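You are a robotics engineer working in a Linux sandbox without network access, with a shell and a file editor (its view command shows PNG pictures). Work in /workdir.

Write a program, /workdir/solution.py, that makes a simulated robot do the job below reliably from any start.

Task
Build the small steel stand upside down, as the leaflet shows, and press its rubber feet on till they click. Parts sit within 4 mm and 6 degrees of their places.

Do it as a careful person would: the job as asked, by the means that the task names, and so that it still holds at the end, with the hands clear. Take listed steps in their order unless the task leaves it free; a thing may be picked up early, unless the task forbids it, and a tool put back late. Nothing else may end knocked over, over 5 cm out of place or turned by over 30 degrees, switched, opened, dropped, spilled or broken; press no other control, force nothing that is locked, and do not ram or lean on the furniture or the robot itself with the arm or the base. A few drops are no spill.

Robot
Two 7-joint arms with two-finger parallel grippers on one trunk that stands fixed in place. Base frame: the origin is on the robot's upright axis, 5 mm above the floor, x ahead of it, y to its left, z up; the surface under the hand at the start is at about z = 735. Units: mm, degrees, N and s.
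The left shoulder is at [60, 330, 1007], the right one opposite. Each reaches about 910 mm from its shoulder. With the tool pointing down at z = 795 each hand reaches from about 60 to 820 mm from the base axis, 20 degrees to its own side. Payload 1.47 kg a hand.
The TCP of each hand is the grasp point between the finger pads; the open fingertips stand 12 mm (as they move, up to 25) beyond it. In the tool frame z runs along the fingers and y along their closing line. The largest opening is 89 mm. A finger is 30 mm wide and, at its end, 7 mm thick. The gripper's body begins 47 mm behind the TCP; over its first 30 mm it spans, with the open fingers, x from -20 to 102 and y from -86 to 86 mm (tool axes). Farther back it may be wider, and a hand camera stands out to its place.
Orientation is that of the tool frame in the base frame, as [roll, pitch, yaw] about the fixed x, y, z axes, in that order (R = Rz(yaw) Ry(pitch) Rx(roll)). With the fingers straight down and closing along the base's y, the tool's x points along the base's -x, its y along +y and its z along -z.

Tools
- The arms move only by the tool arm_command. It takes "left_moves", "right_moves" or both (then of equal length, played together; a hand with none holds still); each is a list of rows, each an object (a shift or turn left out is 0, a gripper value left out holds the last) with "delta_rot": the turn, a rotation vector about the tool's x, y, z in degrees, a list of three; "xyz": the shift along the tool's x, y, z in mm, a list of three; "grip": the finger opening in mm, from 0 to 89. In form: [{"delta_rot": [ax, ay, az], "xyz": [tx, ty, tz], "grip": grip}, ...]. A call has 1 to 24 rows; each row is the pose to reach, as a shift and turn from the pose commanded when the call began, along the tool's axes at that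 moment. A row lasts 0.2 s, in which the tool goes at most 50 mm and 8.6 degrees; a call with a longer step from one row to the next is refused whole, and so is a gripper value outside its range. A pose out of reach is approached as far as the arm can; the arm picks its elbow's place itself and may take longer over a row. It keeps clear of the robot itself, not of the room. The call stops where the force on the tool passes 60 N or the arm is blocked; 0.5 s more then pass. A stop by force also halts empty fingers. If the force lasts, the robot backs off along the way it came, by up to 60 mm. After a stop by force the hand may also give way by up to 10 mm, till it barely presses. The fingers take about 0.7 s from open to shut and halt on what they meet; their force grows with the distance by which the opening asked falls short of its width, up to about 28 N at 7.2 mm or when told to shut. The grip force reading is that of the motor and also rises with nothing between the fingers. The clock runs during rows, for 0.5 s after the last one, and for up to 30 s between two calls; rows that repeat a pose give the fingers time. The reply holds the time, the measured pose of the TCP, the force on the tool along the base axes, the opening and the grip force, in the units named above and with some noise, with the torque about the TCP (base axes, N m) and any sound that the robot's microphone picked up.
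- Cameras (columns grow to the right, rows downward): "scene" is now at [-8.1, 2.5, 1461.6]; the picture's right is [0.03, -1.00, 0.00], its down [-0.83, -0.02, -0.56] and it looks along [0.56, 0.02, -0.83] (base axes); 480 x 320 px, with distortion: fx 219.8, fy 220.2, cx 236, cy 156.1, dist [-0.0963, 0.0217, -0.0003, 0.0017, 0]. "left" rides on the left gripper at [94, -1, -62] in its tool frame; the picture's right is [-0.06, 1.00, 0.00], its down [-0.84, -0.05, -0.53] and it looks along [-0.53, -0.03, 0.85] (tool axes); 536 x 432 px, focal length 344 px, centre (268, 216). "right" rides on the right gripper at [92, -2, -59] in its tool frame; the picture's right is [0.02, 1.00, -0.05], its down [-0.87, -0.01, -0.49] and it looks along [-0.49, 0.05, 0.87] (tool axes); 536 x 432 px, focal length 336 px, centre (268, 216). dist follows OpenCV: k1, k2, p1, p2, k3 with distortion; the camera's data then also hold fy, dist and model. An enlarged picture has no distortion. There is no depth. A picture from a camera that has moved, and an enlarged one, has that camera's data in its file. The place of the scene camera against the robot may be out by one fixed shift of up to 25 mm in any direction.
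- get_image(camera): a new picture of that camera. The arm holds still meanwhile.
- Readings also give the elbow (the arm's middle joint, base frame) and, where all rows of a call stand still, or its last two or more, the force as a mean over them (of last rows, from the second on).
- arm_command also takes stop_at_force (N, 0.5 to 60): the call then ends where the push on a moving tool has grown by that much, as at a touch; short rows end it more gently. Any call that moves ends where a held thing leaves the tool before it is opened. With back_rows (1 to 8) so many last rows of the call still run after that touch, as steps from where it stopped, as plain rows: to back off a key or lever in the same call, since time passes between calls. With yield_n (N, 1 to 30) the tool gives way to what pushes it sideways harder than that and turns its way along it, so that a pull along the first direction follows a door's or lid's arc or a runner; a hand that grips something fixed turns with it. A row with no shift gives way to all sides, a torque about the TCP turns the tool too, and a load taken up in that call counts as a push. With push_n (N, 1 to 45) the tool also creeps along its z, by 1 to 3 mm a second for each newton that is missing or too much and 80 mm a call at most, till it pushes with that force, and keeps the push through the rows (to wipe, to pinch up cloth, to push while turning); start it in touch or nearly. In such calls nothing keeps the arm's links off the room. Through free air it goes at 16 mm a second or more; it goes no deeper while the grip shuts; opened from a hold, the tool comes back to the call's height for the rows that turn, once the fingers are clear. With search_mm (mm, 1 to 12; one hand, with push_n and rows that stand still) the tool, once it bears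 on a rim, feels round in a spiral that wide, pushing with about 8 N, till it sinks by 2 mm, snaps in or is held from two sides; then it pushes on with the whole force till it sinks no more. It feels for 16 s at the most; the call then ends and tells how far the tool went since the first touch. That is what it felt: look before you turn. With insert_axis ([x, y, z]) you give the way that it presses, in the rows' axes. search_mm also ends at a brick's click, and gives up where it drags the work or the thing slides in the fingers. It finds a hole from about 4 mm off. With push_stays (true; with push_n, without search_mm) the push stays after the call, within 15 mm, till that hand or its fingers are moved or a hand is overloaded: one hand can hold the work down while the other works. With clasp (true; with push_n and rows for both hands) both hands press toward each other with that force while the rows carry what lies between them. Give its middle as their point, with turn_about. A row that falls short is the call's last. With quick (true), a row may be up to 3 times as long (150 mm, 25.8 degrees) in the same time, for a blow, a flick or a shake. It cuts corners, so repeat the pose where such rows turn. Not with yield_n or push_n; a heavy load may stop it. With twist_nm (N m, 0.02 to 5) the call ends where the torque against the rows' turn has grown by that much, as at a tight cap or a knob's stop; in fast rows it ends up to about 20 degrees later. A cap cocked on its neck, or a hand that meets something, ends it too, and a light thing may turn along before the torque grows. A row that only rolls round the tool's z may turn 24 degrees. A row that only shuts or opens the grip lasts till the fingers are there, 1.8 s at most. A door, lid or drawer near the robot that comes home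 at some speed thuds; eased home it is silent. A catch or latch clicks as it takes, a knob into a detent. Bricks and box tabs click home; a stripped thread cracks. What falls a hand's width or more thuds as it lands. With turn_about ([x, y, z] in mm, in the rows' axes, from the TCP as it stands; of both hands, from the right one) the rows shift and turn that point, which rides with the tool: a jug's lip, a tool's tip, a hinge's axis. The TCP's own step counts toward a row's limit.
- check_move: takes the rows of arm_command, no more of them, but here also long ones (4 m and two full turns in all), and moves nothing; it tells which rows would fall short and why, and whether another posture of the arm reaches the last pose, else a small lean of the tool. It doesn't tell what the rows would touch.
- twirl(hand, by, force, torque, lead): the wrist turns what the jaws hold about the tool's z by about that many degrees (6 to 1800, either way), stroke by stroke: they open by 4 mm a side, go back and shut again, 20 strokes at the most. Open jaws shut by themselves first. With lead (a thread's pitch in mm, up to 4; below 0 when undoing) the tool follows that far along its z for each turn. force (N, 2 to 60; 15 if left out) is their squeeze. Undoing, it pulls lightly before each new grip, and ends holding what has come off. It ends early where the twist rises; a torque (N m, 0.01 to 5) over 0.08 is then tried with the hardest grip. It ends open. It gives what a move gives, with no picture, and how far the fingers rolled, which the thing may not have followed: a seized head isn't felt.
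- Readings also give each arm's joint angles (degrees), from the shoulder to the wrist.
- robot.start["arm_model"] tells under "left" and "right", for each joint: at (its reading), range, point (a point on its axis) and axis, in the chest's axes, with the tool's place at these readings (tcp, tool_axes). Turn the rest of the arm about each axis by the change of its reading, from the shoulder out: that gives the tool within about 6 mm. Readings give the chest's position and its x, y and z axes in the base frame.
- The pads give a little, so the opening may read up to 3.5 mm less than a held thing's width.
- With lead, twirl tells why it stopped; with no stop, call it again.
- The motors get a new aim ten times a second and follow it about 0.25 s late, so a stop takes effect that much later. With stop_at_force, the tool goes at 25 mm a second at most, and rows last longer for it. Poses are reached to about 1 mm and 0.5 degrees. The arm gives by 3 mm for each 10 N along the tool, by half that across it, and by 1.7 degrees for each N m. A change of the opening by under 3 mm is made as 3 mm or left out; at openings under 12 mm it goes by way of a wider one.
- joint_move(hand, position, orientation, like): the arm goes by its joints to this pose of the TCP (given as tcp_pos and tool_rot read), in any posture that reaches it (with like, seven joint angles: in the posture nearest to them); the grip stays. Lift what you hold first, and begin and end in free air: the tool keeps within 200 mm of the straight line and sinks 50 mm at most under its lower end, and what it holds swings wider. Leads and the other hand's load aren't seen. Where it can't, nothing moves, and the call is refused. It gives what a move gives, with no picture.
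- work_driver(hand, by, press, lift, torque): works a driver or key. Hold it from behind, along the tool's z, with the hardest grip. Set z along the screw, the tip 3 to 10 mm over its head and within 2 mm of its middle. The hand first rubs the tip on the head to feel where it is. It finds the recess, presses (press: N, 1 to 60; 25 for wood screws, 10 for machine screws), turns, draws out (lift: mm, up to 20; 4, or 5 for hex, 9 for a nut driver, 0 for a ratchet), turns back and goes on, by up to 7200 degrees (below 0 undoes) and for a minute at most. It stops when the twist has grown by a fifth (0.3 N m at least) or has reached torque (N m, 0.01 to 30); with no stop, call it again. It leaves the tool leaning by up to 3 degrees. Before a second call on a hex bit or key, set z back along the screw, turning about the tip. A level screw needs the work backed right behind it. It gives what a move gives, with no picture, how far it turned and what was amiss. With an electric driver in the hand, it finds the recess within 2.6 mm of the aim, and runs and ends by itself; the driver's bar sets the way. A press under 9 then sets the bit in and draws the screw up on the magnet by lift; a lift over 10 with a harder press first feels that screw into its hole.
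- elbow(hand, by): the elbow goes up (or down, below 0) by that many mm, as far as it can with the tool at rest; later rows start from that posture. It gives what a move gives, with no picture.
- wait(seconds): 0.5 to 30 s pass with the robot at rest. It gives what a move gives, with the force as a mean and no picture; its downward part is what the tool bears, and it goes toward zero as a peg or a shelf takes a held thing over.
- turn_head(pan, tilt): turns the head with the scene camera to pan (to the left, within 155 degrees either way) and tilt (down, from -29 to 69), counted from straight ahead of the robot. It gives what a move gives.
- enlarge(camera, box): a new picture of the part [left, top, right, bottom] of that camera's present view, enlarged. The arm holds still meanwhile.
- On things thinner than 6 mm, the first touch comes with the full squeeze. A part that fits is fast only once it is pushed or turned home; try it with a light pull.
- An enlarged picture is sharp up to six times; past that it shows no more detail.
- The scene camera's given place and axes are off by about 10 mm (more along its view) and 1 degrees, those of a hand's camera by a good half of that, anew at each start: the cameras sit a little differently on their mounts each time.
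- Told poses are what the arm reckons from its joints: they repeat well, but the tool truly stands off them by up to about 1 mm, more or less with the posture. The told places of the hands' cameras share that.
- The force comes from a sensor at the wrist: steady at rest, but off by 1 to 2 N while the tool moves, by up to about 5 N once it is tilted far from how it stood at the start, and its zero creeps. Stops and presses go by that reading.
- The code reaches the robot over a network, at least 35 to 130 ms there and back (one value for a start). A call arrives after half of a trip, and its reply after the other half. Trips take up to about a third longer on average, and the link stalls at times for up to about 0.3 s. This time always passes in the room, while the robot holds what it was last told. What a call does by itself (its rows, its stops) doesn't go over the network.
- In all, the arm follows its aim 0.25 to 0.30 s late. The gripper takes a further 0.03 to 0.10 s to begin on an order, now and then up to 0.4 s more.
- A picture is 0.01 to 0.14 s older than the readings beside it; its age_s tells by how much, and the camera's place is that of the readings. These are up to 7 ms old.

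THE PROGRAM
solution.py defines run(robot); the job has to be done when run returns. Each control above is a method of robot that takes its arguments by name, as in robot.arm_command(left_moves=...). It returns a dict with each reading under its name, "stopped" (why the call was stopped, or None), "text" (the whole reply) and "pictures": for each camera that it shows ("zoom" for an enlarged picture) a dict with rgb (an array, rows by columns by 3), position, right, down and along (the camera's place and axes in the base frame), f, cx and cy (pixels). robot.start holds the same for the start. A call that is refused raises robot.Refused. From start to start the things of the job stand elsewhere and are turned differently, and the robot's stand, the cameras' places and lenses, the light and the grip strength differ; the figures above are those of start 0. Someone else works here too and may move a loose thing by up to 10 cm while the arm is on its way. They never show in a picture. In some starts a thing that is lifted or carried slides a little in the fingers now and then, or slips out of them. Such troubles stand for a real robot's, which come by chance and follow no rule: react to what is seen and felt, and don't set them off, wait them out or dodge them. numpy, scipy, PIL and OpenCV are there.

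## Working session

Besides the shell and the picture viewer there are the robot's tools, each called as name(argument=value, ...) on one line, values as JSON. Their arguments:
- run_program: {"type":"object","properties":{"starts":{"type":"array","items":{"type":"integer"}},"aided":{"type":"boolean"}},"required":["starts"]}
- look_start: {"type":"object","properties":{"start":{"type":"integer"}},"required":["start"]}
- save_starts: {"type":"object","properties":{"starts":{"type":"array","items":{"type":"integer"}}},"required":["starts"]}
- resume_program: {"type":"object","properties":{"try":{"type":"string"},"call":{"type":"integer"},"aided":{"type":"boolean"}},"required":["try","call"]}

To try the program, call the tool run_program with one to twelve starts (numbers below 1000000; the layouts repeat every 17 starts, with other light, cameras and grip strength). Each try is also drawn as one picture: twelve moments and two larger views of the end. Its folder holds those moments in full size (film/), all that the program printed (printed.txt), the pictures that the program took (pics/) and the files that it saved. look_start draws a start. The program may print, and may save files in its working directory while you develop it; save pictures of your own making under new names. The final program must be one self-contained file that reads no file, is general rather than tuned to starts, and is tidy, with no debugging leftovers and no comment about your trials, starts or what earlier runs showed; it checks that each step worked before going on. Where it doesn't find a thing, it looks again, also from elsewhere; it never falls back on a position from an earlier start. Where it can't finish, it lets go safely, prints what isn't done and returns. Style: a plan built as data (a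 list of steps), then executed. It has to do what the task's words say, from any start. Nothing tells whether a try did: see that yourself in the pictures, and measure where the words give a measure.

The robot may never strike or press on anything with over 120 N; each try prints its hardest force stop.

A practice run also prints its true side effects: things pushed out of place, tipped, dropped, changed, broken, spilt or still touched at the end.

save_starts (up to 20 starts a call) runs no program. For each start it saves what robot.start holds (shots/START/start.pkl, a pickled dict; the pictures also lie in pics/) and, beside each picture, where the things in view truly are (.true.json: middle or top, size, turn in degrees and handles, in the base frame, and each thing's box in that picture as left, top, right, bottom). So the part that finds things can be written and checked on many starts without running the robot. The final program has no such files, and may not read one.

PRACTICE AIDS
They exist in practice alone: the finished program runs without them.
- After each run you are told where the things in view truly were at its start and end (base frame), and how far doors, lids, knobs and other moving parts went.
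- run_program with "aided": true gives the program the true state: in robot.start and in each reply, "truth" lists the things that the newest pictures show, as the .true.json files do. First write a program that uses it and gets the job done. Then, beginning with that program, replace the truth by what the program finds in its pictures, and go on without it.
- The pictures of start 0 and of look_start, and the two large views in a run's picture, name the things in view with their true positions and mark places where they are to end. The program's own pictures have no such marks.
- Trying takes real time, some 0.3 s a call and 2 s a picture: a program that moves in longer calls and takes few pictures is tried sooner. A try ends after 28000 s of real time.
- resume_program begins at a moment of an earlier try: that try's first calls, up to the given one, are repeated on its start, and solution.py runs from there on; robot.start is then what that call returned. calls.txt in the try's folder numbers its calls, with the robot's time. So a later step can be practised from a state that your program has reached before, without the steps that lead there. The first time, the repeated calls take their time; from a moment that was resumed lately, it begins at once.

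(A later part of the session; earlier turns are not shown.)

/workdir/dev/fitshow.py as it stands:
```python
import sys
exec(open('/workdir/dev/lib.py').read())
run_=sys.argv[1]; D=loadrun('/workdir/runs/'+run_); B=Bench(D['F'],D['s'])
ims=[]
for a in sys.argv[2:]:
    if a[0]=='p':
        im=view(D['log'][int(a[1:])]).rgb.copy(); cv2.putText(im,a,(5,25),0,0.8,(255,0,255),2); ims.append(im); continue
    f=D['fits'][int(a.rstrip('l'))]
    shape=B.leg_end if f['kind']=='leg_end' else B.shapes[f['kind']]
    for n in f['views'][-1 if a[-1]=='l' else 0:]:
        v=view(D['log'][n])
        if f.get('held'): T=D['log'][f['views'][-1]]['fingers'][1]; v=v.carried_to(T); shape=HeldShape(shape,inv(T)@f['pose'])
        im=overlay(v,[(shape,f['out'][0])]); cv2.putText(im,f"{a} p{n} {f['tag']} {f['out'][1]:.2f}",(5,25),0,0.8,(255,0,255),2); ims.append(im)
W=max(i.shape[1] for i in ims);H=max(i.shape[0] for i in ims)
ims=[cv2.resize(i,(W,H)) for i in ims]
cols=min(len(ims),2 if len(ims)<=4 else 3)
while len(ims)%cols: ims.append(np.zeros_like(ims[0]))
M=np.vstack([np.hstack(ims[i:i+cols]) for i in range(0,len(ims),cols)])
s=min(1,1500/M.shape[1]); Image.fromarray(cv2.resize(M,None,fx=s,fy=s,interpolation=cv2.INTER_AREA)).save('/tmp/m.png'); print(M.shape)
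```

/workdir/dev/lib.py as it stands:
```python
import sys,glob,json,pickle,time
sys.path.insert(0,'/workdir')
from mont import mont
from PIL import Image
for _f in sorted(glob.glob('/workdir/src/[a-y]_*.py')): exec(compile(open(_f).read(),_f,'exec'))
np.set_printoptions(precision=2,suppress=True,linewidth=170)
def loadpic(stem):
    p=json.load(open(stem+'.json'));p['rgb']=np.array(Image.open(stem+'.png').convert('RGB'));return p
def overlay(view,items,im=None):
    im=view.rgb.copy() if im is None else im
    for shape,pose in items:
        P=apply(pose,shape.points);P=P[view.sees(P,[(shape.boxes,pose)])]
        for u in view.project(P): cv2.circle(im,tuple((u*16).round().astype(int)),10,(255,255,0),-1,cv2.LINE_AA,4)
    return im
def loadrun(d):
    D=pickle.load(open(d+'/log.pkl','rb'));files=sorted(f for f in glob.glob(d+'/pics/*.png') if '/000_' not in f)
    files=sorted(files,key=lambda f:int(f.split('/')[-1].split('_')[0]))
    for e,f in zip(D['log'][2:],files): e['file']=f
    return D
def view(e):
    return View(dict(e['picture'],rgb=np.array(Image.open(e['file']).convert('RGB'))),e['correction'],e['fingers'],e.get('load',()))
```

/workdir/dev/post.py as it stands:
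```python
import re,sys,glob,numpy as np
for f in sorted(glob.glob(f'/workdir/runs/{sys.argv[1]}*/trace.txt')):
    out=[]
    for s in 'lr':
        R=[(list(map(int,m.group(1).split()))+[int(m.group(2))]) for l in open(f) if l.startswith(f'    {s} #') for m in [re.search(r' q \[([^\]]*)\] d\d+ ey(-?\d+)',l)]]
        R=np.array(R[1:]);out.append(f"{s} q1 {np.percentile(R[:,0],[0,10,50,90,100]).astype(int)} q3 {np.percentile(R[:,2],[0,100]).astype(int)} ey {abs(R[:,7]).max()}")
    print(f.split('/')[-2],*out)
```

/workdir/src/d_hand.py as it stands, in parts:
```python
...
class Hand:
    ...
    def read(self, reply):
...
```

run_program(starts=[57,60,62,64])

```text
start 57: the program ran to its end; ended at 44 s after 31 calls; force stops 0; side effects: none; picture: runs/022_start57/film.png
truly, at the start (base frame, mm): stand leg middle [457.0, 199.0, 842.0], turned 90.0 degrees; square sleeve middle [244.0, 190.0, 779.0], turned 143.0 degrees; stand leg middle [454.0, -417.0, 842.0], turned 90.0 degrees; square sleeve middle [406.0, -567.0, 760.0], turned 27.0 degrees; stand leg middle [532.0, -418.0, 842.0], turned 88.0 degrees; square sleeve middle [614.0, -260.0, 767.0], turned 34.0 degrees; stand leg middle [535.0, 199.0, 842.0], turned 89.0 degrees; square sleeve middle [500.0, 289.0, 779.0], turned -145.0 degrees; long rail middle [404.0, 66.0, 766.0], turned 172.0 degrees; long rail middle [414.0, 125.0, 766.0], turned 173.0 degrees; short rail middle [320.0, -368.0, 766.0], turned -41.0 degrees; short rail middle [542.0, -195.0, 766.0], turned -93.0 degrees; rubber foot middle [378.0, 338.0, 757.0], turned -117.0 degrees; rubber foot middle [258.0, -97.0, 769.0], turned -4.0 degrees; rubber foot middle [491.0, -474.0, 769.0], turned 122.0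 degrees; rubber foot middle [298.0, 269.0, 769.0], turned -21.0 degrees
truly, at the end (base frame, mm): stand leg middle [457.0, 199.0, 842.0], turned 90.0 degrees; square sleeve middle [244.0, 190.0, 779.0], turned 143.0 degrees; stand leg middle [454.0, -417.0, 842.0], turned 90.0 degrees; square sleeve middle [406.0, -567.0, 760.0], turned 27.0 degrees; stand leg middle [532.0, -418.0, 842.0], turned 88.0 degrees; square sleeve middle [614.0, -260.0, 767.0], turned 34.0 degrees; stand leg middle [535.0, 199.0, 842.0], turned 89.0 degrees; square sleeve middle [500.0, 289.0, 779.0], turned -145.0 degrees; long rail middle [404.0, 66.0, 766.0], turned 172.0 degrees; long rail middle [414.0, 125.0, 766.0], turned 173.0 degrees; short rail middle [320.0, -368.0, 766.0], turned -41.0 degrees; short rail middle [542.0, -195.0, 766.0], turned -93.0 degrees; rubber foot middle [378.0, 338.0, 757.0], turned -117.0 degrees; rubber foot middle [258.0, -97.0, 769.0], turned -4.0 degrees; rubber foot middle [491.0, -474.0, 769.0], turned 122.0 degrees; rubber foot middle [298.0, 269.0, 769.0], turned -21.0 degrees
.01, 0.01], 3.5)
                    ~~~~~~~~^^^^^^^^^^^^^^^^^^^^^^^^^^^^^^^^^^^^^^^^^^^^^^^^^^^^^^^^^^^
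  File "solution.py", line 1740, in best_fit
    kind=([k for k,s in JOB[0].bench.shapes.items() if shape is not JOB[0].bench.leg_end and np.array_equal(s.boxes,shape.boxes)]+['leg_end'])[0]
                        ^^^^^^^^^^^^^^^^^^^
AttributeError: 'NoneType' object has no attribute 'shapes'

start 60: the program ran to its end; ended at 35 s after 22 calls; force stops 0; side effects: none; picture: runs/022_start60/film.png
truly, at the start (base frame, mm): stand leg middle [667.0, 253.0, 839.0], turned 86.0 degrees; square sleeve middle [602.0, 409.0, 768.0], turned -74.0 degrees; stand leg middle [629.0, -338.0, 839.0], turned 86.0 degrees; square sleeve middle [719.0, -395.0, 779.0], turned 130.0 degrees; stand leg middle [704.0, -342.0, 839.0], turned 86.0 degrees; square sleeve middle [611.0, -420.0, 779.0], turned 137.0 degrees; stand leg middle [742.0, 248.0, 839.0], turned 86.0 degrees; square sleeve middle [723.0, 330.0, 779.0], turned -92.0 degrees; long rail middle [612.0, 134.0, 766.0], turned 176.0 degrees; long rail middle [628.0, 198.0, 766.0], turned -179.0 degrees; short rail middle [473.0, -483.0, 762.0], turned -89.0 degrees; short rail middle [735.0, -73.0, 766.0], turned -88.0 degrees; rubber foot middle [579.0, 290.0, 769.0], turned -161.0 degrees; rubber foot middle [422.0, -52.0, 769.0], turned 36.0 degrees; rubber foot middle [414.0, -238.0, 769.0], turned -128.0 degrees; rubber foot middle [674.0, 327.0, 769.0], turned 138.0 degrees
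truly, at the end (base frame, mm): stand leg middle [667.0, 253.0, 839.0], turned 86.0 degrees; square sleeve middle [602.0, 409.0, 768.0], turned -74.0 degrees; stand leg middle [629.0, -338.0, 839.0], turned 86.0 degrees; square sleeve middle [719.0, -395.0, 779.0], turned 130.0 degrees; stand leg middle [704.0, -342.0, 839.0], turned 86.0 degrees; square sleeve middle [611.0, -420.0, 779.0], turned 137.0 degrees; stand leg middle [742.0, 248.0, 839.0], turned 86.0 degrees; square sleeve middle [723.0, 330.0, 779.0], turned -92.0 degrees; long rail middle [612.0, 134.0, 766.0], turned 176.0 degrees; long rail middle [628.0, 198.0, 766.0], turned -179.0 degrees; short rail middle [473.0, -483.0, 762.0], turned -89.0 degrees; short rail middle [735.0, -73.0, 766.0], turned -88.0 degrees; rubber foot middle [579.0, 290.0, 769.0], turned -161.0 degrees; rubber foot middle [422.0, -52.0, 769.0], turned 36.0 degrees; rubber foot middle [414.0, -238.0, 769.0], turned -128.0 degrees; rubber foot middle [674.0, 327.0, 769.0], turned 138.0 degrees
.01, 0.01], 3.5)
                    ~~~~~~~~^^^^^^^^^^^^^^^^^^^^^^^^^^^^^^^^^^^^^^^^^^^^^^^^^^^^^^^^^^^
  File "solution.py", line 1740, in best_fit
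    kind=([k for k,s in JOB[0].bench.shapes.items() if shape is not JOB[0].bench.leg_end and np.array_equal(s.boxes,shape.boxes)]+['leg_end'])[0]
                        ^^^^^^^^^^^^^^^^^^^
AttributeError: 'NoneType' object has no attribute 'shapes'

start 62: the program ran to its end; ended at 50 s after 29 calls; force stops 0; side effects: none; picture: runs/022_start62/film.png
truly, at the start (base frame, mm): stand leg middle [545.0, 217.0, 824.0], turned 88.0 degrees; square sleeve middle [382.0, 288.0, 762.0], turned 166.0 degrees; stand leg middle [519.0, -389.0, 824.0], turned 88.0 degrees; square sleeve middle [655.0, -294.0, 762.0], turned 33.0 degrees; stand leg middle [596.0, -393.0, 824.0], turned 2.0 degrees; square sleeve middle [597.0, -231.0, 762.0], turned 72.0 degrees; stand leg middle [622.0, 213.0, 824.0], turned 88.0 degrees; square sleeve middle [327.0, 144.0, 762.0], turned -68.0 degrees; long rail middle [506.0, 100.0, 749.0], turned -178.0 degrees; long rail middle [500.0, 170.0, 749.0], turned 176.0 degrees; short rail middle [637.0, -462.0, 749.0], turned -7.0 degrees; short rail middle [464.0, -329.0, 749.0], turned 167.0 degrees; rubber foot middle [492.0, 285.0, 752.0], turned -92.0 degrees; rubber foot middle [304.0, -508.0, 746.0], turned -43.0 degrees; rubber foot middle [455.0, -522.0, 740.0], turned 85.0 degrees; rubber foot middle [376.0, 351.0, 740.0], turned 173.0 degrees
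truly, at the end (base frame, mm): stand leg middle [545.0, 217.0, 824.0], turned 88.0 degrees; square sleeve middle [382.0, 288.0, 762.0], turned 166.0 degrees; stand leg middle [519.0, -389.0, 824.0], turned 88.0 degrees; square sleeve middle [655.0, -294.0, 762.0], turned 33.0 degrees; stand leg middle [596.0, -393.0, 824.0], turned 2.0 degrees; square sleeve middle [597.0, -231.0, 762.0], turned 72.0 degrees; stand leg middle [622.0, 213.0, 824.0], turned 88.0 degrees; square sleeve middle [327.0, 144.0, 762.0], turned -68.0 degrees; long rail middle [506.0, 100.0, 749.0], turned -178.0 degrees; long rail middle [500.0, 170.0, 749.0], turned 176.0 degrees; short rail middle [637.0, -462.0, 749.0], turned -7.0 degrees; short rail middle [464.0, -329.0, 749.0], turned 167.0 degrees; rubber foot middle [492.0, 285.0, 752.0], turned -92.0 degrees; rubber foot middle [304.0, -508.0, 746.0], turned -43.0 degrees; rubber foot middle [455.0, -522.0, 740.0], turned 85.0 degrees; rubber foot middle [376.0, 351.0, 740.0], turned 173.0 degrees
.01, 0.01], 3.5)
                    ~~~~~~~~^^^^^^^^^^^^^^^^^^^^^^^^^^^^^^^^^^^^^^^^^^^^^^^^^^^^^^^^^^^
  File "solution.py", line 1740, in best_fit
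    kind=([k for k,s in JOB[0].bench.shapes.items() if shape is not JOB[0].bench.leg_end and np.array_equal(s.boxes,shape.boxes)]+['leg_end'])[0]
                        ^^^^^^^^^^^^^^^^^^^
AttributeError: 'NoneType' object has no attribute 'shapes'

start 64: the program ran to its end; ended at 36 s after 23 calls; force stops 0; side effects: none; picture: runs/022_start64/film.png
truly, at the start (base frame, mm): stand leg middle [528.0, 229.0, 826.0], turned 89.0 degrees; square sleeve middle [656.0, 29.0, 763.0], turned -176.0 degrees; stand leg middle [513.0, -389.0, 826.0], turned 89.0 degrees; square sleeve middle [421.0, -439.0, 763.0], turned 54.0 degrees; stand leg middle [591.0, -391.0, 826.0], turned 89.0 degrees; square sleeve middle [504.0, -519.0, 751.0], turned -111.0 degrees; stand leg middle [606.0, 227.0, 826.0], turned 89.0 degrees; square sleeve middle [652.0, 274.0, 763.0], turned 33.0 degrees; long rail middle [472.0, 114.0, 749.0], turned 176.0 degrees; long rail middle [480.0, 170.0, 749.0], turned -2.0 degrees; short rail middle [452.0, -253.0, 749.0], turned 174.0 degrees; short rail middle [472.0, -317.0, 749.0], turned 170.0 degrees; rubber foot middle [329.0, 67.0, 752.0], turned -162.0 degrees; rubber foot middle [644.0, -191.0, 752.0], turned -166.0 degrees; rubber foot middle [303.0, -334.0, 752.0], turned -97.0 degrees; rubber foot middle [422.0, 356.0, 748.0], turned -131.0 degrees
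truly, at the end (base frame, mm): stand leg middle [528.0, 229.0, 826.0], turned 89.0 degrees; square sleeve middle [656.0, 29.0, 763.0], turned -176.0 degrees; stand leg middle [513.0, -389.0, 826.0], turned 89.0 degrees; stand leg middle [591.0, -391.0, 826.0], turned 89.0 degrees; stand leg middle [606.0, 227.0, 826.0], turned 89.0 degrees; square sleeve middle [652.0, 274.0, 763.0], turned 33.0 degrees; long rail middle [472.0, 114.0, 749.0], turned 176.0 degrees; long rail middle [480.0, 170.0, 749.0], turned -2.0 degrees; short rail middle [452.0, -253.0, 749.0], turned 174.0 degrees; short rail middle [472.0, -317.0, 749.0], turned 170.0 degrees; rubber foot middle [329.0, 67.0, 752.0], turned -162.0 degrees; rubber foot middle [644.0, -191.0, 752.0], turned -166.0 degrees; rubber foot middle [303.0, -334.0, 752.0], turned -97.0 degrees; rubber foot middle [422.0, 356.0, 748.0], turned -131.0 degrees; stand frame middle [471.0, -79.0, 762.0], turned -91.0 degrees; stand kit board middle [471.0, -79.0, 749.0], turned -91.0 degrees
.01, 0.01], 3.5)
                    ~~~~~~~~^^^^^^^^^^^^^^^^^^^^^^^^^^^^^^^^^^^^^^^^^^^^^^^^^^^^^^^^^^^
  File "solution.py", line 1740, in best_fit
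    kind=([k for k,s in JOB[0].bench.shapes.items() if shape is not JOB[0].bench.leg_end and np.array_equal(s.boxes,shape.boxes)]+['leg_end'])[0]
                        ^^^^^^^^^^^^^^^^^^^
AttributeError: 'NoneType' object has no attribute 'shapes'
```

```bash
cd /workdir && cat dev/hook.py mk.sh; cat src/e_plan.py
```

```text
# ---- dev hooks
import pickle, time, traceback, builtins
np.set_printoptions(precision=2, suppress=True, linewidth=200)
LOG=[]; TAG=['']; TRACE=open('trace.txt','w'); FITS=[]; CALLS=[0]; JOB=[]; T0=time.time(); TROUBLES=[0]
def trace(*a): builtins.print(*a,file=TRACE,flush=True)
def print(*a):
    trace('!!',*a); builtins.print(' '.join(map(str,a))[:130]); TROUBLES[0]+=1
    if TROUBLES[0]>MAXTROUBLE: raise SystemError('too many troubles')
def pp(T): return f"{T[:3,3].round(1)} z{T[:3,2].round(3)} yaw {heading(T[:,0]):.1f}"
_vinit=View.__init__
def _v(self,picture,correction,fingers=None,load=()):
    _vinit(self,picture,correction,fingers,load); self.n=len(LOG); CALLS[0]+=fingers is not None
    LOG.append(dict(picture=dict(picture,rgb=None),correction=correction,fingers=fingers,load=load,tag=TAG[-1])); trace('    pic',self.n,'f',picture['f'])
View.__init__=_v
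_read=Hand.read
def _r(self,reply):
    _read(self,reply); w,tw,b,r=self.posture(self.pose); CALLS[0]+=reply['t']>0
    trace(f"    {self.side[0]} #{CALLS[0]} t={reply['t']}",self.pose[:3,3],'tilt',swing(self.pose)[0][:2].round(1),'yaw',round(swing(self.pose)[1],1),'q',np.round(reply[self.side+'_joint angles']).astype(int),f'd{norm(w-self.shoulder):.0f} ey{self.elbow[1]:.0f}','F',self.force,'o',self.opening,[l[:90] for l in reply['text'].splitlines() if not l.startswith(('left','right','chest','head','t:','stops so','hardest'))] or '')
Hand.read=_r
def wrap(cls,name,show=lambda *a:'',after=None):
    f=getattr(cls,name)
    def g(self,*a,**k):
        TAG.append(name); trace('>',name,show(self,*a),f'(real {time.time()-T0:.0f})')
        try: out=f(self,*a,**k)
        except Trouble as e: trace('< trouble',name,e); raise
        finally: TAG.pop()
        if after: trace('<',name,after(self,out,*a))
        return out
    setattr(cls,name,g)
    for i,s in enumerate(PLAN):
        if s[1] is f: PLAN[i]=(s[0],g,*s[2:])
def sc(c): return f"cost {c.cost:.1f} {c.hand.side} w{c.grasp.width:.0f} lean {heading([-c.grasp.pose[2,2],c.grasp.pose[0,2]]):.0f} {c.grasp.pose[:3,3].round()} open {c.pick.opening}/{c.place.opening}"
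wrap(Job,'__init__',after=lambda j,o,*a:JOB.append(j))
wrap(Job,'find_frame',after=lambda j,o:f"{pp(j.bench.frame)} s {j.bench.scale:.4f} "+' '.join(f"{h.correction[:3,3]}{turn_of(h.correction)}" for h in j.hands))
wrap(Job,'fit',lambda j,*a:a)
wrap(Job,'make_room');wrap(Job,'free');wrap(Job,'recover');wrap(Job,'press',lambda j,n:n);wrap(Job,'set_down',lambda j,s,*a:pp(s))
wrap(Job,'inspect',lambda j,p:f"{p.kind} {p.middle}",lambda j,o,p:f"{p.middle} {pp(p.pose)}")
wrap(Job,'pick',lambda j,p,c:f"{p.kind} {sc(c)}")
wrap(Job,'insert',lambda j,p,n,s,v:f"{p.kind} {n}",lambda j,o,p,n,s,v:f"{p.kind} {n} off {p.middle-apply(j.bench.seat(p.kind,n),p.shape.middle)} tilt {angle(p.pose[:3,2],UP):.1f}")
wrap(Job,'thread',after=lambda j,o,*a:f"{j.hand.load.kind} {o}")
wrap(Job,'find_mouths',after=lambda j,o,seat,holes,v:' '.join(f"{m[:3,3]-h}" for m,h in zip(o,apply(seat,holes))))
wrap(Hand,'line_up',after=lambda h,o,t,p:(apply(h.pose,p)-apply(t,p)).round(2).tolist())
wrap(Hand,'feel',after=lambda h,o,t,*a:f"{o} {h.pose[:3,3]-t[:3,3]} {turn_of(h.pose@inv(t))}")
wrap(Bench,'find',lambda b,k,v,pr:(FITS.append(dict(find=k,views=[x.n for x in v],parts=[(p.kind,p.pose,p.seat) for p in b.parts])),k,len(FITS)-1)[1:],lambda b,o,k,v,pr:f'{k} {pr} '+' '.join(f"{p.middle.round()}t{angle(p.pose[:3,2],UP):.0f}" for p in b.loose(k)))
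wrap(Bench,'forget',lambda b,p:f"{p.kind} {p.middle}")
_bf=best_fit
def best_fit(shape,pose,views,leeway,reach,bodies=(),axes=None,**k):
    out=_bf(shape,pose,views,leeway,reach,bodies,axes,**k);A=shift(*apply(pose,shape.middle)) if axes is None else axes;d=inv(A)@out[0]@inv(pose)@A
    kind=([k for k,s in JOB[0].bench.shapes.items() if shape is not JOB[0].bench.leg_end and np.array_equal(s.boxes,shape.boxes)]+['leg_end'])[0]
    FITS.append(dict(kind=kind,pose=pose,views=[v.n for v in views],leeway=leeway,reach=reach,bodies=bodies,axes=axes,out=out,tag=TAG[-1],held=isinstance(shape,HeldShape)))
    trace(f'  FIT {len(FITS)-1} {TAG[-1]} {kind} sup {out[1]:.2f} d',d[:3,3],turn_of(d),'pics',FITS[-1]['views']);return out
_run=run
def run(robot):
    try: _run(robot)
    except SystemError: pass
    except Exception: trace(traceback.format_exc()); builtins.print(traceback.format_exc()[-400:])
    finally:
        b=JOB[0].bench;pickle.dump(dict(log=LOG,fits=FITS,F=b and b.frame,s=b and b.scale),open('log.pkl','wb'))
#!/bin/sh
# ./mk.sh N : dev build that stops after N troubles; ./mk.sh : clean build
cd /workdir
if [ -n "$1" ]; then (cat src/[a-y]_*.py dev/hook.py; echo "MAXTROUBLE=$1") > solution.py; else cat src/[a-y]_*.py > solution.py; fi
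python3 -m py_compile solution.py && (python3 -m pyflakes solution.py 2>/dev/null | head)


# ---------------------------------------------------------------------------- choosing grasps

APPROACH = 45.0
TOO_AWKWARD = 9.0
ALMOST_LYING = turn(y=105)
Grasp = namedtuple("Grasp", "cost pose width rolls")
Stance = namedtuple("Stance", "cost likeness tool opening")
Carry = namedtuple("Carry", "cost hand grasp pick place", defaults=(np.inf, None, None, None, None))


@functools.lru_cache(None)
def hand_solids(opening):
    return Solids([(hand_boxes(opening), np.eye(4))])


@functools.lru_cache(None)
def grasps(kind, shape):
    """Poses of the tool in a part's axes, best first. The pads' middle is PAD beyond the TCP.

    A rail is best held where the camera sees one of its holes, a leg so that it sees the lower end.
    A rail can also be pinched by one flange; the tool may then come in rolled, as the flange turns
    to lie flat between the pads.
    """
    top, width, options = shape.size[2], 2 * shape.boxes[0, 1, 1], []
    own = Solids([(shape.boxes, np.eye(4))])

    def add(cost, spot, width, rolls=(0,)):
        pose = shift(*spot) @ tool_down(0, lean) @ shift(z=-PAD)
        gaps = hand_solids(round(width) + 2).gaps(own, pose)
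        pad = apply(pose, np.mgrid[-14:15:2, 0:1, TIP - 29:TIP:2].reshape(3, -1).T)
        touching = shape.holds(pad + (0, width / 2 - 0.5, 0)).sum()
        if gaps.min() > 0 and gaps[8:].min() > 6 and touching >= 25:
            options.append(Grasp(cost + min(abs(lean), 90) / 120, pose, width, rolls))

    for lean in range(-30, 41, 10) if "rail" in kind else range(-165, 181, 15):
        hang = (TIP - PAD) * abs(np.cos(np.radians(lean))) + 15 * abs(np.sin(np.radians(lean)))
        if "rail" in kind:
            for aside, cost in (0, 0), (-20, 0.5), (20, 0.8), (-40, 1.0), (-55, 1.4):
                x, cost = max(10, shape.size[0] / 2 - 100) + aside, cost + (lean / 25) ** 2
                add(cost, (x, 0, hang + 2), width)
                add(cost + 0.7, (x, 0, hang + 5), width)
                for s in SIGNS:
                    add(cost + 2, (x, s * (width / 2 - 1.2), hang + 4), 2.4, (0, 15 * s, 30 * s))
        elif kind == "leg":
            for (z, cost), x in itertools.product(((top - 22, 0), (0.45 * top, 1.5), (22, 1.5)), (0, -6, 6, -12, 12)):
                add(cost + abs(x) / 25 + 2.0 * (30 < abs(lean) <= 90), (x, 0, z), width)
        elif kind == "foot" or abs(lean) <= 90:
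            deep = top - 10 if kind == "sleeve" else hang + 3.5 if abs(lean) <= 90 else top - hang - 3.5
            for x, z in itertools.product((0, -9, 9, -15, 15), (0, -7, 3)):
                add((abs(x) + abs(z)) / 25 + 0.6 * (abs(x) > 9), (x, 0, deep + z * np.sign(91 - abs(lean))), width)
    return sorted(options, key=first)


class Room:
    """The space that the hands have among the given bodies, coming straight from above."""

    def __init__(self, bench, bodies, hands):
        self.bench, self.hands = bench, hands
        pillars = [(boxes - [[0, 0, 200 * (pose[2, 2] > 0.999)], [0, 0, 0]], pose) for boxes, pose in bodies]
        robot = [(np.array([block(70, 70, -300, 0)]), shift(*hand.shoulder)) for hand in hands]
        self.things = Solids(pillars + robot)
        table = np.array([block(2000, 2000, -100, bench.board[0, 0, 2])])
        self.ground = Solids([(bench.board, bench.frame), (table, bench.frame)])

    def touches(self, tool, opening):
        return hand_solids(opening).gaps(self.things, tool).min() < -2

    def crowding(self, tool, opening):
        """About 0 where the hand has plenty of room, infinite where it would touch something.

        Reaching out past the board also counts, as other things stand there.
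        """
        solids = hand_solids(opening)
        finger = np.arange(len(solids.half)) < 4
        if (solids.gaps(self.ground, tool) < np.where(finger, 1.0, 8.0)).any():
            return np.inf
        gaps = np.minimum(*(solids.gaps(self.things, tool @ shift(z=-back)) for back in (0, APPROACH)))
        tight = np.clip(np.where(finger, (7 - gaps) / 6, (18 - gaps) / 14), 0, None).max()
        points = apply(tool, corners(hand_boxes(opening)))
        height = points[..., 2] - self.bench.level
        overhang = np.minimum(self.bench.past_board(points) - height / 4, 2 * (TALLEST + 15 - height)).max()
        return 1.5 * tight ** 2 + (max(overhang, 0) / 70) ** 2 if tight < 1 else np.inf

    def stances(self, part, pose, grasp, rolls, spares):
        """For each hand, the best way to meet the part at this pose by this grasp."""
        best = {hand: Stance(np.inf, None, None, None) for hand in self.hands}
        openings = sorted({max(round(grasp.width) + spare, 14) for spare in spares})
        for likeness, roll in itertools.product(part.likenesses, rolls):
            held = grasp.pose @ shift(z=TIP) @ turn(x=-roll) @ shift(z=-TIP)
            tool = pose @ likeness @ held
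            odd = abs(roll) / 60 + 1.5 * (tool[2, 0] < -0.6) if tool[2, 2] < 0.05 else np.inf
            strains = {hand: hand.strain(tool) + odd for hand in self.hands if np.isfinite(odd)}
            strains = {hand: strain for hand, strain in strains.items() if strain < best[hand].cost}
            for opening in openings if strains else ():
                crowding = self.crowding(tool, opening) + (openings[-1] - opening) / 25
                for hand, strain in strains.items():
                    if strain + crowding < best[hand].cost:
                        best[hand] = Stance(strain + crowding, likeness, held, opening)
        return best

    def carry(self, part, start, end):
        """The best hand and grasp for taking a part from one pose to another; its cost may be infinite."""
        best = Carry()
        for grasp in grasps(part.kind, part.shape):
            if grasp.cost > best.cost:
                break
            if min((end @ likeness @ grasp.pose)[2, 2] for likeness in part.likenesses) > 0.05:
                continue
            picks = self.stances(part, start, grasp, grasp.rolls, (20, 13, 8))
            if grasp.cost + min(pick.cost for pick in picks.values()) >= best.cost:
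                continue
            for hand, place in self.stances(part, end, grasp, (0,), (14, 8)).items():
                failures = sum(tried.hand is hand and angle(tried.grasp.pose[:3, 2], grasp.pose[:3, 2]) < 5
                               for tried in part.tried)
                cost = grasp.cost + picks[hand].cost + place.cost + 0.7 * failures
                if cost < min(best.cost, TOO_AWKWARD):
                    best = Carry(cost, hand, grasp, picks[hand], place)
        return best

    def free_spots(self, part, stances):
        """Poses on the board, each well apart from its like, where the part would lie in the clear; nearest first."""
        bench, orientations, spots = self.bench, [], []
        for stance, yaw in itertools.product(stances, range(0, 360, 45)):
            if not any(np.allclose(turn(z=yaw) @ stance @ likeness, other)
                       for likeness in part.likenesses for other in orientations):
                orientations.append(turn(z=yaw) @ stance)
        solid = Solids([(part.shape.hull, np.eye(4))])
        for orientation in orientations:
            half, free = abs(orientation[:3, :3]) @ part.shape.size / 2, []
            for x, y in itertools.product(range(-360, 361, 20), range(-140, 101, 20)):
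                on_board = (np.abs([x, y]) + half[:2] + 12 < bench.board[0, 1, :2]).all()
                aside = (np.abs([x, y]) - half[:2] - SPAN * bench.scale).max()
                pose = bench.frame @ shift(x, y, half[2]) @ orientation @ shift(*-part.shape.middle)
                if on_board and aside > 35 and (gap := solid.gaps(self.things, pose, 50.0)[0]) > 14:
                    free.append((norm(pose[:3, 3] - part.middle) / 15 - gap - min(aside, 130) / 3, pose))
            while free:
                spots.append(min(free, key=first))
                free = [spot for spot in free if norm(spot[1] - spots[-1][1]) > 110]
        return [pose for _, pose in sorted(spots, key=first)]

    def way_out(self, part, onward=lambda spot: 0):
        """The best way to a free spot, given what it costs to go on from there: the cost, the carry and the spot."""
        best, stances = (np.inf, Carry(), None), stances_of(part.kind)[:1 if part.upright else 2]
        if part.kind == "foot" and part.pose[2, 2] < -0.8:
            stances = [ALMOST_LYING]
        for tried, spot in enumerate(self.free_spots(part, stances)):
            if best[0] < 1 + tried / 2:
                break
            further = onward(spot)
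            if further < best[0]:
                carry = self.carry(part, part.pose, spot)
                best = min(best, (carry.cost + further, carry, spot), key=first)
        return best

    def detour(self, part, end, later):
        """The best way out from where the part can go on to its end, in the room that there is later."""
        return self.way_out(part, lambda spot: later.carry(part, spot, end).cost)
```

```bash
cd /workdir && python3 - <<'E'
s=open('dev/hook.py').read()
old="    kind=([k for k,s in JOB[0].bench.shapes.items()"
if old in s:
    s=s.replace(old,"    kind='tips' if JOB[0].bench is None else ([k for k,s in JOB[0].bench.shapes.items()")
open('dev/hook.py','w').write(s)
E
grep -n "kind=" dev/hook.py | cut -c1-120; ./mk.sh 12
```

```text
50:    kind='tips' if JOB[0].bench is None else ([k for k,s in JOB[0].bench.shapes.items() if shape is not JOB[0].bench.
51:    FITS.append(dict(kind=kind,pose=pose,views=[v.n for v in views],leeway=leeway,reach=reach,bodies=bodies,axes=axes
```

run_program(starts=[57,60,62,64])

```text
start 57: the program ran to its end; ended at 1577 s after 1005 calls; force stops 0; side effects: none; picture: runs/023_start57/film.png
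truly, at the start (base frame, mm): stand leg middle [457.0, 199.0, 842.0], turned 90.0 degrees; square sleeve middle [244.0, 190.0, 779.0], turned 143.0 degrees; stand leg middle [454.0, -417.0, 842.0], turned 90.0 degrees; square sleeve middle [406.0, -567.0, 760.0], turned 27.0 degrees; stand leg middle [532.0, -418.0, 842.0], turned 88.0 degrees; square sleeve middle [614.0, -260.0, 767.0], turned 34.0 degrees; stand leg middle [535.0, 199.0, 842.0], turned 89.0 degrees; square sleeve middle [500.0, 289.0, 779.0], turned -145.0 degrees; long rail middle [404.0, 66.0, 766.0], turned 172.0 degrees; long rail middle [414.0, 125.0, 766.0], turned 173.0 degrees; short rail middle [320.0, -368.0, 766.0], turned -41.0 degrees; short rail middle [542.0, -195.0, 766.0], turned -93.0 degrees; rubber foot middle [378.0, 338.0, 757.0], turned -117.0 degrees; rubber foot middle [258.0, -97.0, 769.0], turned -4.0 degrees; rubber foot middle [491.0, -474.0, 769.0], turned 122.0 degrees; rubber foot middle [298.0, 269.0, 769.0], turned -21.0 degrees
truly, at the end (base frame, mm): stand leg middle [326.0, 1.0, 845.0], turned 0.0 degrees; square sleeve middle [326.0, 1.0, 894.0], turned 0.0 degrees; stand leg middle [326.0, -218.0, 845.0], turned 90.0 degrees; square sleeve middle [326.0, -219.0, 894.0], turned 0.0 degrees; square sleeve middle [486.0, -218.0, 894.0], turned 180.0 degrees; square sleeve middle [487.0, 0.0, 894.0], turned -90.0 degrees; long rail middle [326.0, -108.0, 875.0], turned -90.0 degrees; long rail middle [487.0, -109.0, 875.0], turned -90.0 degrees; short rail middle [406.0, -218.0, 878.0], turned 0.0 degrees; short rail middle [407.0, 1.0, 878.0], turned 180.0 degrees; rubber foot middle [487.0, 0.0, 925.0], turned 89.0 degrees; rubber foot middle [326.0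, -218.0, 925.0], turned -90.0 degrees; rubber foot middle [486.0, -218.0, 925.0], turned 89.0 degrees; rubber foot middle [326.0, 1.0, 925.0], turned 0.0 degrees
fit leg 2: the socket is not to be seen
fit leg 2: the socket is not to be seen
fit sleeve 4: the sleeve was no longer there
The stand is built and its feet are pressed on.

start 60: the program ran to its end; ended at 1515 s after 948 calls; force stops 0; side effects: none; picture: runs/023_start60/film.png
truly, at the start (base frame, mm): stand leg middle [667.0, 253.0, 839.0], turned 86.0 degrees; square sleeve middle [602.0, 409.0, 768.0], turned -74.0 degrees; stand leg middle [629.0, -338.0, 839.0], turned 86.0 degrees; square sleeve middle [719.0, -395.0, 779.0], turned 130.0 degrees; stand leg middle [704.0, -342.0, 839.0], turned 86.0 degrees; square sleeve middle [611.0, -420.0, 779.0], turned 137.0 degrees; stand leg middle [742.0, 248.0, 839.0], turned 86.0 degrees; square sleeve middle [723.0, 330.0, 779.0], turned -92.0 degrees; long rail middle [612.0, 134.0, 766.0], turned 176.0 degrees; long rail middle [628.0, 198.0, 766.0], turned -179.0 degrees; short rail middle [473.0, -483.0, 762.0], turned -89.0 degrees; short rail middle [735.0, -73.0, 766.0], turned -88.0 degrees; rubber foot middle [579.0, 290.0, 769.0], turned -161.0 degrees; rubber foot middle [422.0, -52.0, 769.0], turned 36.0 degrees; rubber foot middle [414.0, -238.0, 769.0], turned -128.0 degrees; rubber foot middle [674.0, 327.0, 769.0], turned 138.0 degrees
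truly, at the end (base frame, mm): stand leg middle [531.0, 71.0, 842.0], turned -3.0 degrees; square sleeve middle [530.0, 71.0, 889.0], turned -93.0 degrees; stand leg middle [518.0, -139.0, 842.0], turned 86.0 degrees; square sleeve middle [671.0, -148.0, 889.0], turned 176.0 degrees; stand leg middle [671.0, -148.0, 842.0], turned 86.0 degrees; square sleeve middle [518.0, -139.0, 889.0], turned 86.0 degrees; square sleeve middle [684.0, 61.0, 889.0], turned -93.0 degrees; long rail middle [525.0, -34.0, 870.0], turned 87.0 degrees; long rail middle [677.0, -44.0, 870.0], turned 87.0 degrees; short rail middle [594.0, -143.0, 873.0], turned 176.0 degrees; short rail middle [607.0, 66.0, 873.0], turned -4.0 degrees; rubber foot middle [531.0, 71.0, 918.0], turned 177.0 degrees; rubber foot middle [518.0, -139.0, 918.0], turned -93.0 degrees; rubber foot middle [671.0, -148.0, 918.0], turned 176.0 degrees; rubber foot middle [684.0, 62.0, 918.0], turned 87.0 degrees
fit long rail 2: the left arm fell short of its aim
fit short rail 1: the right arm fell short of its aim
The stand is built and its feet are pressed on.

start 62: the program ran to its end; ended at 1267 s after 848 calls; force stops 0; side effects: none; picture: runs/023_start62/film.png
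truly, at the start (base frame, mm): stand leg middle [545.0, 217.0, 824.0], turned 88.0 degrees; square sleeve middle [382.0, 288.0, 762.0], turned 166.0 degrees; stand leg middle [519.0, -389.0, 824.0], turned 88.0 degrees; square sleeve middle [655.0, -294.0, 762.0], turned 33.0 degrees; stand leg middle [596.0, -393.0, 824.0], turned 2.0 degrees; square sleeve middle [597.0, -231.0, 762.0], turned 72.0 degrees; stand leg middle [622.0, 213.0, 824.0], turned 88.0 degrees; square sleeve middle [327.0, 144.0, 762.0], turned -68.0 degrees; long rail middle [506.0, 100.0, 749.0], turned -178.0 degrees; long rail middle [500.0, 170.0, 749.0], turned 176.0 degrees; short rail middle [637.0, -462.0, 749.0], turned -7.0 degrees; short rail middle [464.0, -329.0, 749.0], turned 167.0 degrees; rubber foot middle [492.0, 285.0, 752.0], turned -92.0 degrees; rubber foot middle [304.0, -508.0, 746.0], turned -43.0 degrees; rubber foot middle [455.0, -522.0, 740.0], turned 85.0 degrees; rubber foot middle [376.0, 351.0, 740.0], turned 173.0 degrees
truly, at the end (base frame, mm): stand leg middle [411.0, 27.0, 827.0], turned -3.0 degrees; square sleeve middle [569.0, 20.0, 874.0], turned 88.0 degrees; stand leg middle [400.0, -189.0, 827.0], turned 87.0 degrees; square sleeve middle [559.0, -195.0, 874.0], turned 177.0 degrees; square sleeve middle [400.0, -189.0, 874.0], turned -93.0 degrees; square sleeve middle [411.0, 27.0, 874.0], turned 178.0 degrees; long rail middle [564.0, -87.0, 856.0], turned -92.0 degrees; long rail middle [405.0, -80.0, 856.0], turned 87.0 degrees; short rail middle [479.0, -192.0, 858.0], turned -2.0 degrees; short rail middle [489.0, 24.0, 858.0], turned 178.0 degrees; rubber foot middle [568.0, 20.0, 905.0], turned -93.0 degrees; rubber foot middle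 [400.0, -189.0, 905.0], turned -3.0 degrees; rubber foot middle [559.0, -195.0, 905.0], turned 88.0 degrees; rubber foot middle [411.0, 27.0, 905.0], turned -2.0 degrees
The stand is built and its feet are pressed on.

start 64: the program ran to its end; ended at 1817 s after 1170 calls; force stops 0; side effects: none; picture: runs/023_start64/film.png
truly, at the start (base frame, mm): stand leg middle [528.0, 229.0, 826.0], turned 89.0 degrees; square sleeve middle [656.0, 29.0, 763.0], turned -176.0 degrees; stand leg middle [513.0, -389.0, 826.0], turned 89.0 degrees; square sleeve middle [421.0, -439.0, 763.0], turned 54.0 degrees; stand leg middle [591.0, -391.0, 826.0], turned 89.0 degrees; square sleeve middle [504.0, -519.0, 751.0], turned -111.0 degrees; stand leg middle [606.0, 227.0, 826.0], turned 89.0 degrees; square sleeve middle [652.0, 274.0, 763.0], turned 33.0 degrees; long rail middle [472.0, 114.0, 749.0], turned 176.0 degrees; long rail middle [480.0, 170.0, 749.0], turned -2.0 degrees; short rail middle [452.0, -253.0, 749.0], turned 174.0 degrees; short rail middle [472.0, -317.0, 749.0], turned 170.0 degrees; rubber foot middle [329.0, 67.0, 752.0], turned -162.0 degrees; rubber foot middle [644.0, -191.0, 752.0], turned -166.0 degrees; rubber foot middle [303.0, -334.0, 752.0], turned -97.0 degrees; rubber foot middle [422.0, 356.0, 748.0], turned -131.0 degrees
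truly, at the end (base frame, mm): stand leg middle [394.0, 33.0, 829.0], turned -1.0 degrees; square sleeve middle [555.0, 29.0, 877.0], turned -91.0 degrees; stand leg middle [388.0, -186.0, 829.0], turned 89.0 degrees; square sleeve middle [389.0, -186.0, 878.0], turned 89.0 degrees; stand leg middle [549.0, -191.0, 829.0], turned 89.0 degrees; square sleeve middle [550.0, -190.0, 877.0], turned -91.0 degrees; stand leg middle [555.0, 29.0, 829.0], turned 0.0 degrees; square sleeve middle [394.0, 33.0, 877.0], turned -2.0 degrees; long rail middle [391.0, -77.0, 858.0], turned -92.0 degrees; long rail middle [552.0, -81.0, 858.0], turned 89.0 degrees; short rail middle [474.0, 31.0, 861.0], turned 178.0 degrees; short rail middle [468.0, -188.0, 861.0], turned 178.0 degrees; rubber foot middle [394.0, 33.0, 909.0], turned 89.0 degrees; rubber foot middle [549.0, -191.0, 909.0], turned -2.0 degrees; rubber foot middle [389.0, -186.0, 909.0], turned -91.0 degrees; rubber foot middle [555.0, 29.0, 909.0], turned 180.0 degrees
fit foot 1: the foot was no longer there
fit foot 4: the foot did not come up freely
fit foot 4: a part was not where it had been
fit foot 4: the foot does not sit in its seat
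fit foot 4: the end of a leg is not to be seen
The stand is built and its feet are pressed on.
```

```bash
cd /workdir && python3 dev/post.py 023; cat dev/brief.sh dev/ctx.sh; dev/brief.sh 023_start57 "socket is not" 14 2 1 | cut -c1-200
```

```text
023_start57 l q1 [-28   2  22  60 109] q3 [-89  50] ey 518 r q1 [-70 -29   8  26  57] q3 [-41  52] ey 478
023_start60 l q1 [-18  -3  24  43  61] q3 [-45  29] ey 409 r q1 [-12  -4  21  41  58] q3 [-64  42] ey 496
023_start62 l q1 [-17   7  22  46  86] q3 [-79  51] ey 515 r q1 [-49 -12  18  40  69] q3 [-53  43] ey 441
023_start64 l q1 [-4 12 30 40 93] q3 [-46  23] ey 467 r q1 [-17  -2  15  32  66] q3 [-65  51] ey 490
#!/bin/sh
# brief.sh run pattern before after [nth] : trace without arm readings
f=/tmp/brief.txt; grep -v -E '^    (pic|[lr] )|^> (feel|line_up|find_mouths|thread|recover|inspect|find |fit|insert)|^< trouble|^< feel False' runs/$1/trace.txt | sed -E 's/ +/ /g; s/\(real [0-9]+\)//' > $f
n=$(grep -n -E "$2" $f | sed -n "${5:-1}p" | cut -d: -f1); a=$((n-$3)); [ $a -lt 1 ] && a=1
sed -n "$a,$((n+$4))p" $f | cut -c1-${W:-150}
#!/bin/sh
# ctx.sh run pattern before [nth] [after]
f=runs/$1/trace.txt; n=$(grep -n -E "$2" $f | sed -n "${4:-1}p" | cut -d: -f1)
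sed -n "$((n-$3)),$((n+${5:-0}))p" $f | grep -v -E '^    pic|^> (feel|line_up|find_mouths|thread)|^< trouble' | sed -E 's/ t=[0-9.]+//; s/ q \[[^]]*\]//; s/ +/ /g; s/\(real [0-9]+\)//' | cut -c1-${W:-170}
< find_mouths [-0.62 0.6 36.16]
 FIT 17 insert leg sup 0.78 d [-0.25 -0.13 0.63] [ 0.49 0.24 -0.04] pics [44, 45]
 FIT 18 find_mouths frame sup 0.75 d [-0.01 -0.25 -0.51] [-0.05 0.01 0.08] pics [43, 44, 45]
< find_mouths [-0.25 0.01 35.52]
< line_up [[-0.06, 0.24, -0.63]]
 FIT 19 thread leg sup 0.77 d [ 0.55 0.22 -0.25] [-0.13 -0.35 0. ] pics [46]
< thread leg True
 FIT 20 insert leg sup 0.80 d [ 0.28 -0.51 -0.73] [0.1 0.03 0. ] pics [47]
< insert leg 1 off [ 0.28 -0.51 -0.73] tilt 0.1
 FIT 21 inspect leg sup 0.76 d [-0.12 -0.26 0.32] [ 0.06 -0.11 0.2 ] pics [49, 50, 51]
< inspect [ 454. -416.91 841.98] [ 454. -416.9 759. ] z[-0. 0. 1.] yaw 0.0
> pick leg cost 0.2 right w20 lean -15 [ 3. 0. 157.] open 40/34 
 FIT 22 pick leg sup 0.75 d [ 0.09 -0.02 -0.31] [ 0. 0.01 -0.02] pics [52]
 FIT 23 find_mouths frame sup 0.00 d [-0. 0. 0.] [ 0. 0. -0.] pics [53]
!! fit leg 2: the socket is not to be seen
> set_down [ 405.6 -368.3 759.3] z[0. 0. 1.] yaw -90.2 
 FIT 24 set_down leg sup 0.83 d [-0.32 -0.33 0.66] [ 0.33 0.12 -0.09] pics [54, 55]
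```

```bash
cd /workdir && grep -n '^!!' runs/023_start64/trace.txt runs/023_start60/trace.txt; grep -c snap runs/023_start*/trace.txt
```

```text
runs/023_start64/trace.txt:1134:!! fit foot 1: the foot was no longer there
runs/023_start64/trace.txt:1421:!! fit foot 4: the foot did not come up freely
runs/023_start64/trace.txt:1503:!! fit foot 4: a part was not where it had been
runs/023_start64/trace.txt:1825:!! fit foot 4: the foot does not sit in its seat
runs/023_start64/trace.txt:1873:!! fit foot 4: the end of a leg is not to be seen
runs/023_start64/trace.txt:2011:!! The stand is built and its feet are pressed on.
runs/023_start60/trace.txt:579:!! fit long rail 2: the left arm fell short of its aim
runs/023_start60/trace.txt:749:!! fit short rail 1: the right arm fell short of its aim
runs/023_start60/trace.txt:1590:!! The stand is built and its feet are pressed on.
runs/023_start57/trace.txt:4
runs/023_start60/trace.txt:4
runs/023_start62/trace.txt:4
runs/023_start64/trace.txt:4
```

```bash
cd /workdir && W=190 dev/ctx.sh 023_start57 "socket is not" 16 1 0; python3 dev/fitshow.py 023_start57 23
```

```text
 r #174 [ 468.9 -416.7 959.7] tilt [ 0.1 14.7] yaw 0.1 d458 ey-340 F [-0.6 -0.4 0.5] o 39.6 
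 FIT 22 pick leg sup 0.75 d [ 0.09 -0.02 -0.31] [ 0. 0.01 -0.02] pics [52]
 r #176 [ 457. -417. 915.] tilt [-0.3 15.1] yaw 0.0 d429 ey-340 F [-0.4 -0.3 0.3] o 39.6 
< feel False [-0.47 -0.06 -0.23] [-0.29 0.09 0.09]
 r #177 [ 457. -417. 914.9] tilt [-0.3 15.1] yaw 0.0 d429 ey-340 F [-0.2 -0.3 0.3] o 19.6 
 r #178 [ 457.2 -417.2 949.9] tilt [-0.3 15.1] yaw 0.0 d444 ey-340 F [-0.2 -0.5 -0.9] o 19.6 
< feel False [ 0.2 -0.2 0. ] [-0. -0. 0.]
> insert leg 3 
 r #179 [ 457.5 -418.1 1130. ] tilt [-0.3 15.1] yaw 0.0 d550 ey-340 F [-0.1 -0.5 -0.6] o 19.6 
 r #180 [ 329.7 -216.6 1130.4] tilt [ 0.3 15.2] yaw -0.1 d472 ey-340 F [-0.3 -0.3 -0.6] o 19.6 
 FIT 23 find_mouths frame sup 0.00 d [-0. 0. 0.] [ 0. 0. -0.] pics [53]
(432, 536, 3)
```

View /tmp/m.png

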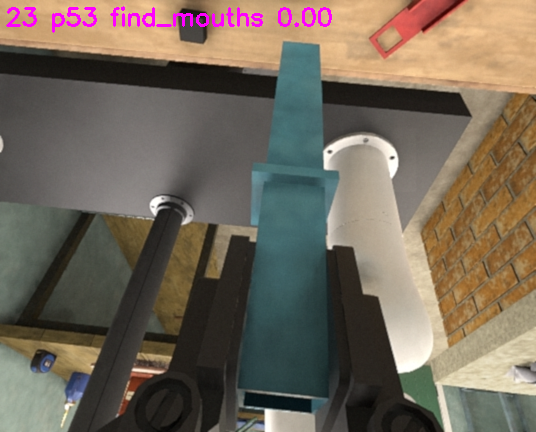

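```bash
cd /workdir && W=200 dev/ctx.sh 023_start64 "did not come up" 22 2 30
```

```text
 l #840 [524.7 146.3 987. ] tilt [-11.3 1.9] yaw 13.3 d471 ey304 F [-0.1 -0.2 -0.6] o 39.6 
 l #841 [586.2 22. 988.2] tilt [-27.1 0.6] yaw 77.5 d527 ey251 F [-0.5 -0.3 -0.9] o 39.6 
 l #842 [597.2 0.4 986.4] tilt [-30.1 0.9] yaw 88.5 d539 ey242 F [-0.4 -0.3 -0.9] o 39.6 
 l #844 [525.4 3.3 985.5] tilt [-30.3 0.3] yaw 89.2 d474 ey274 F [-0.5 -0.2 -1. ] o 39.6 
> pick foot cost 0.7 left w27 lean -30 [ 6. 0. 33.] open 47/41 
 l #846 [ 485.6 176.8 1010.1] tilt [-18.2 11.4] yaw 26.1 d474 ey318 F [-0.3 -0.3 -0.8] o 39.6 
 l #847 [ 447.8 351.3 1031.7] tilt [-6.8 22.4] yaw -36.6 d501 ey331 F [-0.1 -0.3 0. ] o 39.6 
 l #848 [ 443.9 367. 1034.6] tilt [-5.6 23.6] yaw -42.3 d504 ey332 F [-0.3 -0.3 -0.1] o 39.6 
 l #849 [ 443.8 367. 1034.5] tilt [-5.6 23.6] yaw -42.3 d504 ey332 F [-0.4 -0.3 0. ] o 46.8 
 l #850 [443.6 366.7 809.3] tilt [-5.7 23.7] yaw -42.3 d421 ey299 F [-0.2 -0.2 0. ] o 46.8 
 FIT 145 pick foot sup 0.72 d [-0.14 0.22 0.44] [-0. 0. -0.04] pics [223]
 l #852 [426.3 363.2 768.6] tilt [-5.5 23.7] yaw -42.8 d400 ey294 F [-0.4 -0.3 -0.1] o 46.8 
< feel False [0.27 0.22 0.06] [-0.04 0.15 -0.27]
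 l #853 [426.4 363.1 768.8] tilt [-5.5 23.7] yaw -42.8 d400 ey294 F [-0.2 -0.3 0.2] o 26.8 
 l #854 [426. 363.5 803.6] tilt [-5.4 23.6] yaw -42.8 d402 ey303 F [-0.1 -0.3 -0.3] o 0.0 ['stopped in row 9 (left hand): the held thing left the tool; the commanded pose is now the ']
< feel True [-0.4 0.4 -0.2] [ 0.07 -0.07 -0.02]
!! fit foot 4: the foot did not come up freely
> recover 
 l #855 [425.9 363.6 803.4] tilt [-5.5 23.7] yaw -42.8 d403 ey303 F [-0.2 -0.5 -0.1] o 0.0 
> forget foot [420.39 357.5 780.72] 
 l #856 [425.9 363.6 803.4] tilt [-5.5 23.7] yaw -42.8 d403 ey303 F [-0.1 -0.3 -0.1] o 12.0 
 l #857 [ 426. 363.7 1035.1] tilt [-5.4 23.6] yaw -42.8 d490 ey339 F [-0.1 -0.3 -0.3] o 12.0 
> fit ('foot', 4) 
 l #858 [ 403.3 407.6 1045.9] tilt [-13.2 -3.1] yaw -41.2 d398 ey397 F [-0.2 -0.5 -0.5] o 12.0 
 l #859 [ 387.4 441.6 1056.1] tilt [-19.2 -22.9] yaw -39.8 d344 ey410 F [-0.2 -0.1 -1.2] o 12.0 
 l #861 [ 281.5 381.3 1055.1] tilt [-19.5 -22.8] yaw -40.1 d276 ey364 F [ 0.3 0. -1.1] o 12.0 
 l #862 [ 281.4 381.1 1055.9] tilt [-19.4 -22.8] yaw -40.1 d276 ey364 F [ 0.2 -0.2 -0.9] o 12.0 
 l #864 [ 376.2 350.2 1056. ] tilt [-24.3 -16.6] yaw -56.0 d328 ey430 F [ 0. -0.4 -0.9] o 12.0 
 l #865 [ 399.1 342.1 1055. ] tilt [-26.2 -15.5] yaw -59.6 d343 ey438 F [-0.3 0. -1. ] o 12.0 
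> find ('foot', 146) 
< find foot False [436. 394. 739.]t1
> inspect foot [435.79 393.8 738.99] 
 l #867 [ 375.5 417.4 1037.9] tilt [-19.5 -23. ] yaw -40.3 d313 ey402 F [ 0. -0.4 -0.6] o 12.0 
 l #868 [ 376.3 418. 1037. ] tilt [-19.3 -22.9] yaw -40.3 d313 ey402 F [ 0. -0.3 -0.9] o 12.0 
 l #871 [ 407.7 426.2 1038.8] tilt [-15.7 -16.5] yaw -17.6 d354 ey381 F [-0.4 -0.3 -0.7] o 12.0 
 l #872 [ 492.7 451.9 1036.5] tilt [-5.6 -0.5] yaw 43.5 d469 ey348 F [ 0. 0.2 -0.1] o 12.0 
 l #873 [ 508. 456.4 1033.8] tilt [-4.1 2.9] yaw 54.6 d493 ey345 F [ 0.1 -0.3 -0.3] o 12.0 
 l #875 [ 499.4 342.3 1012.7] tilt [1.7 3.8] yaw -21.7 d459 ey335 F [ 0.1 -0.2 -0.2] o 12.0 
 l #876 [498.6 321.5 982.9] tilt [3. 4.4] yaw -35.3 d445 ey331 F [ 0.1 -0.4 -0.2] o 12.0 
```

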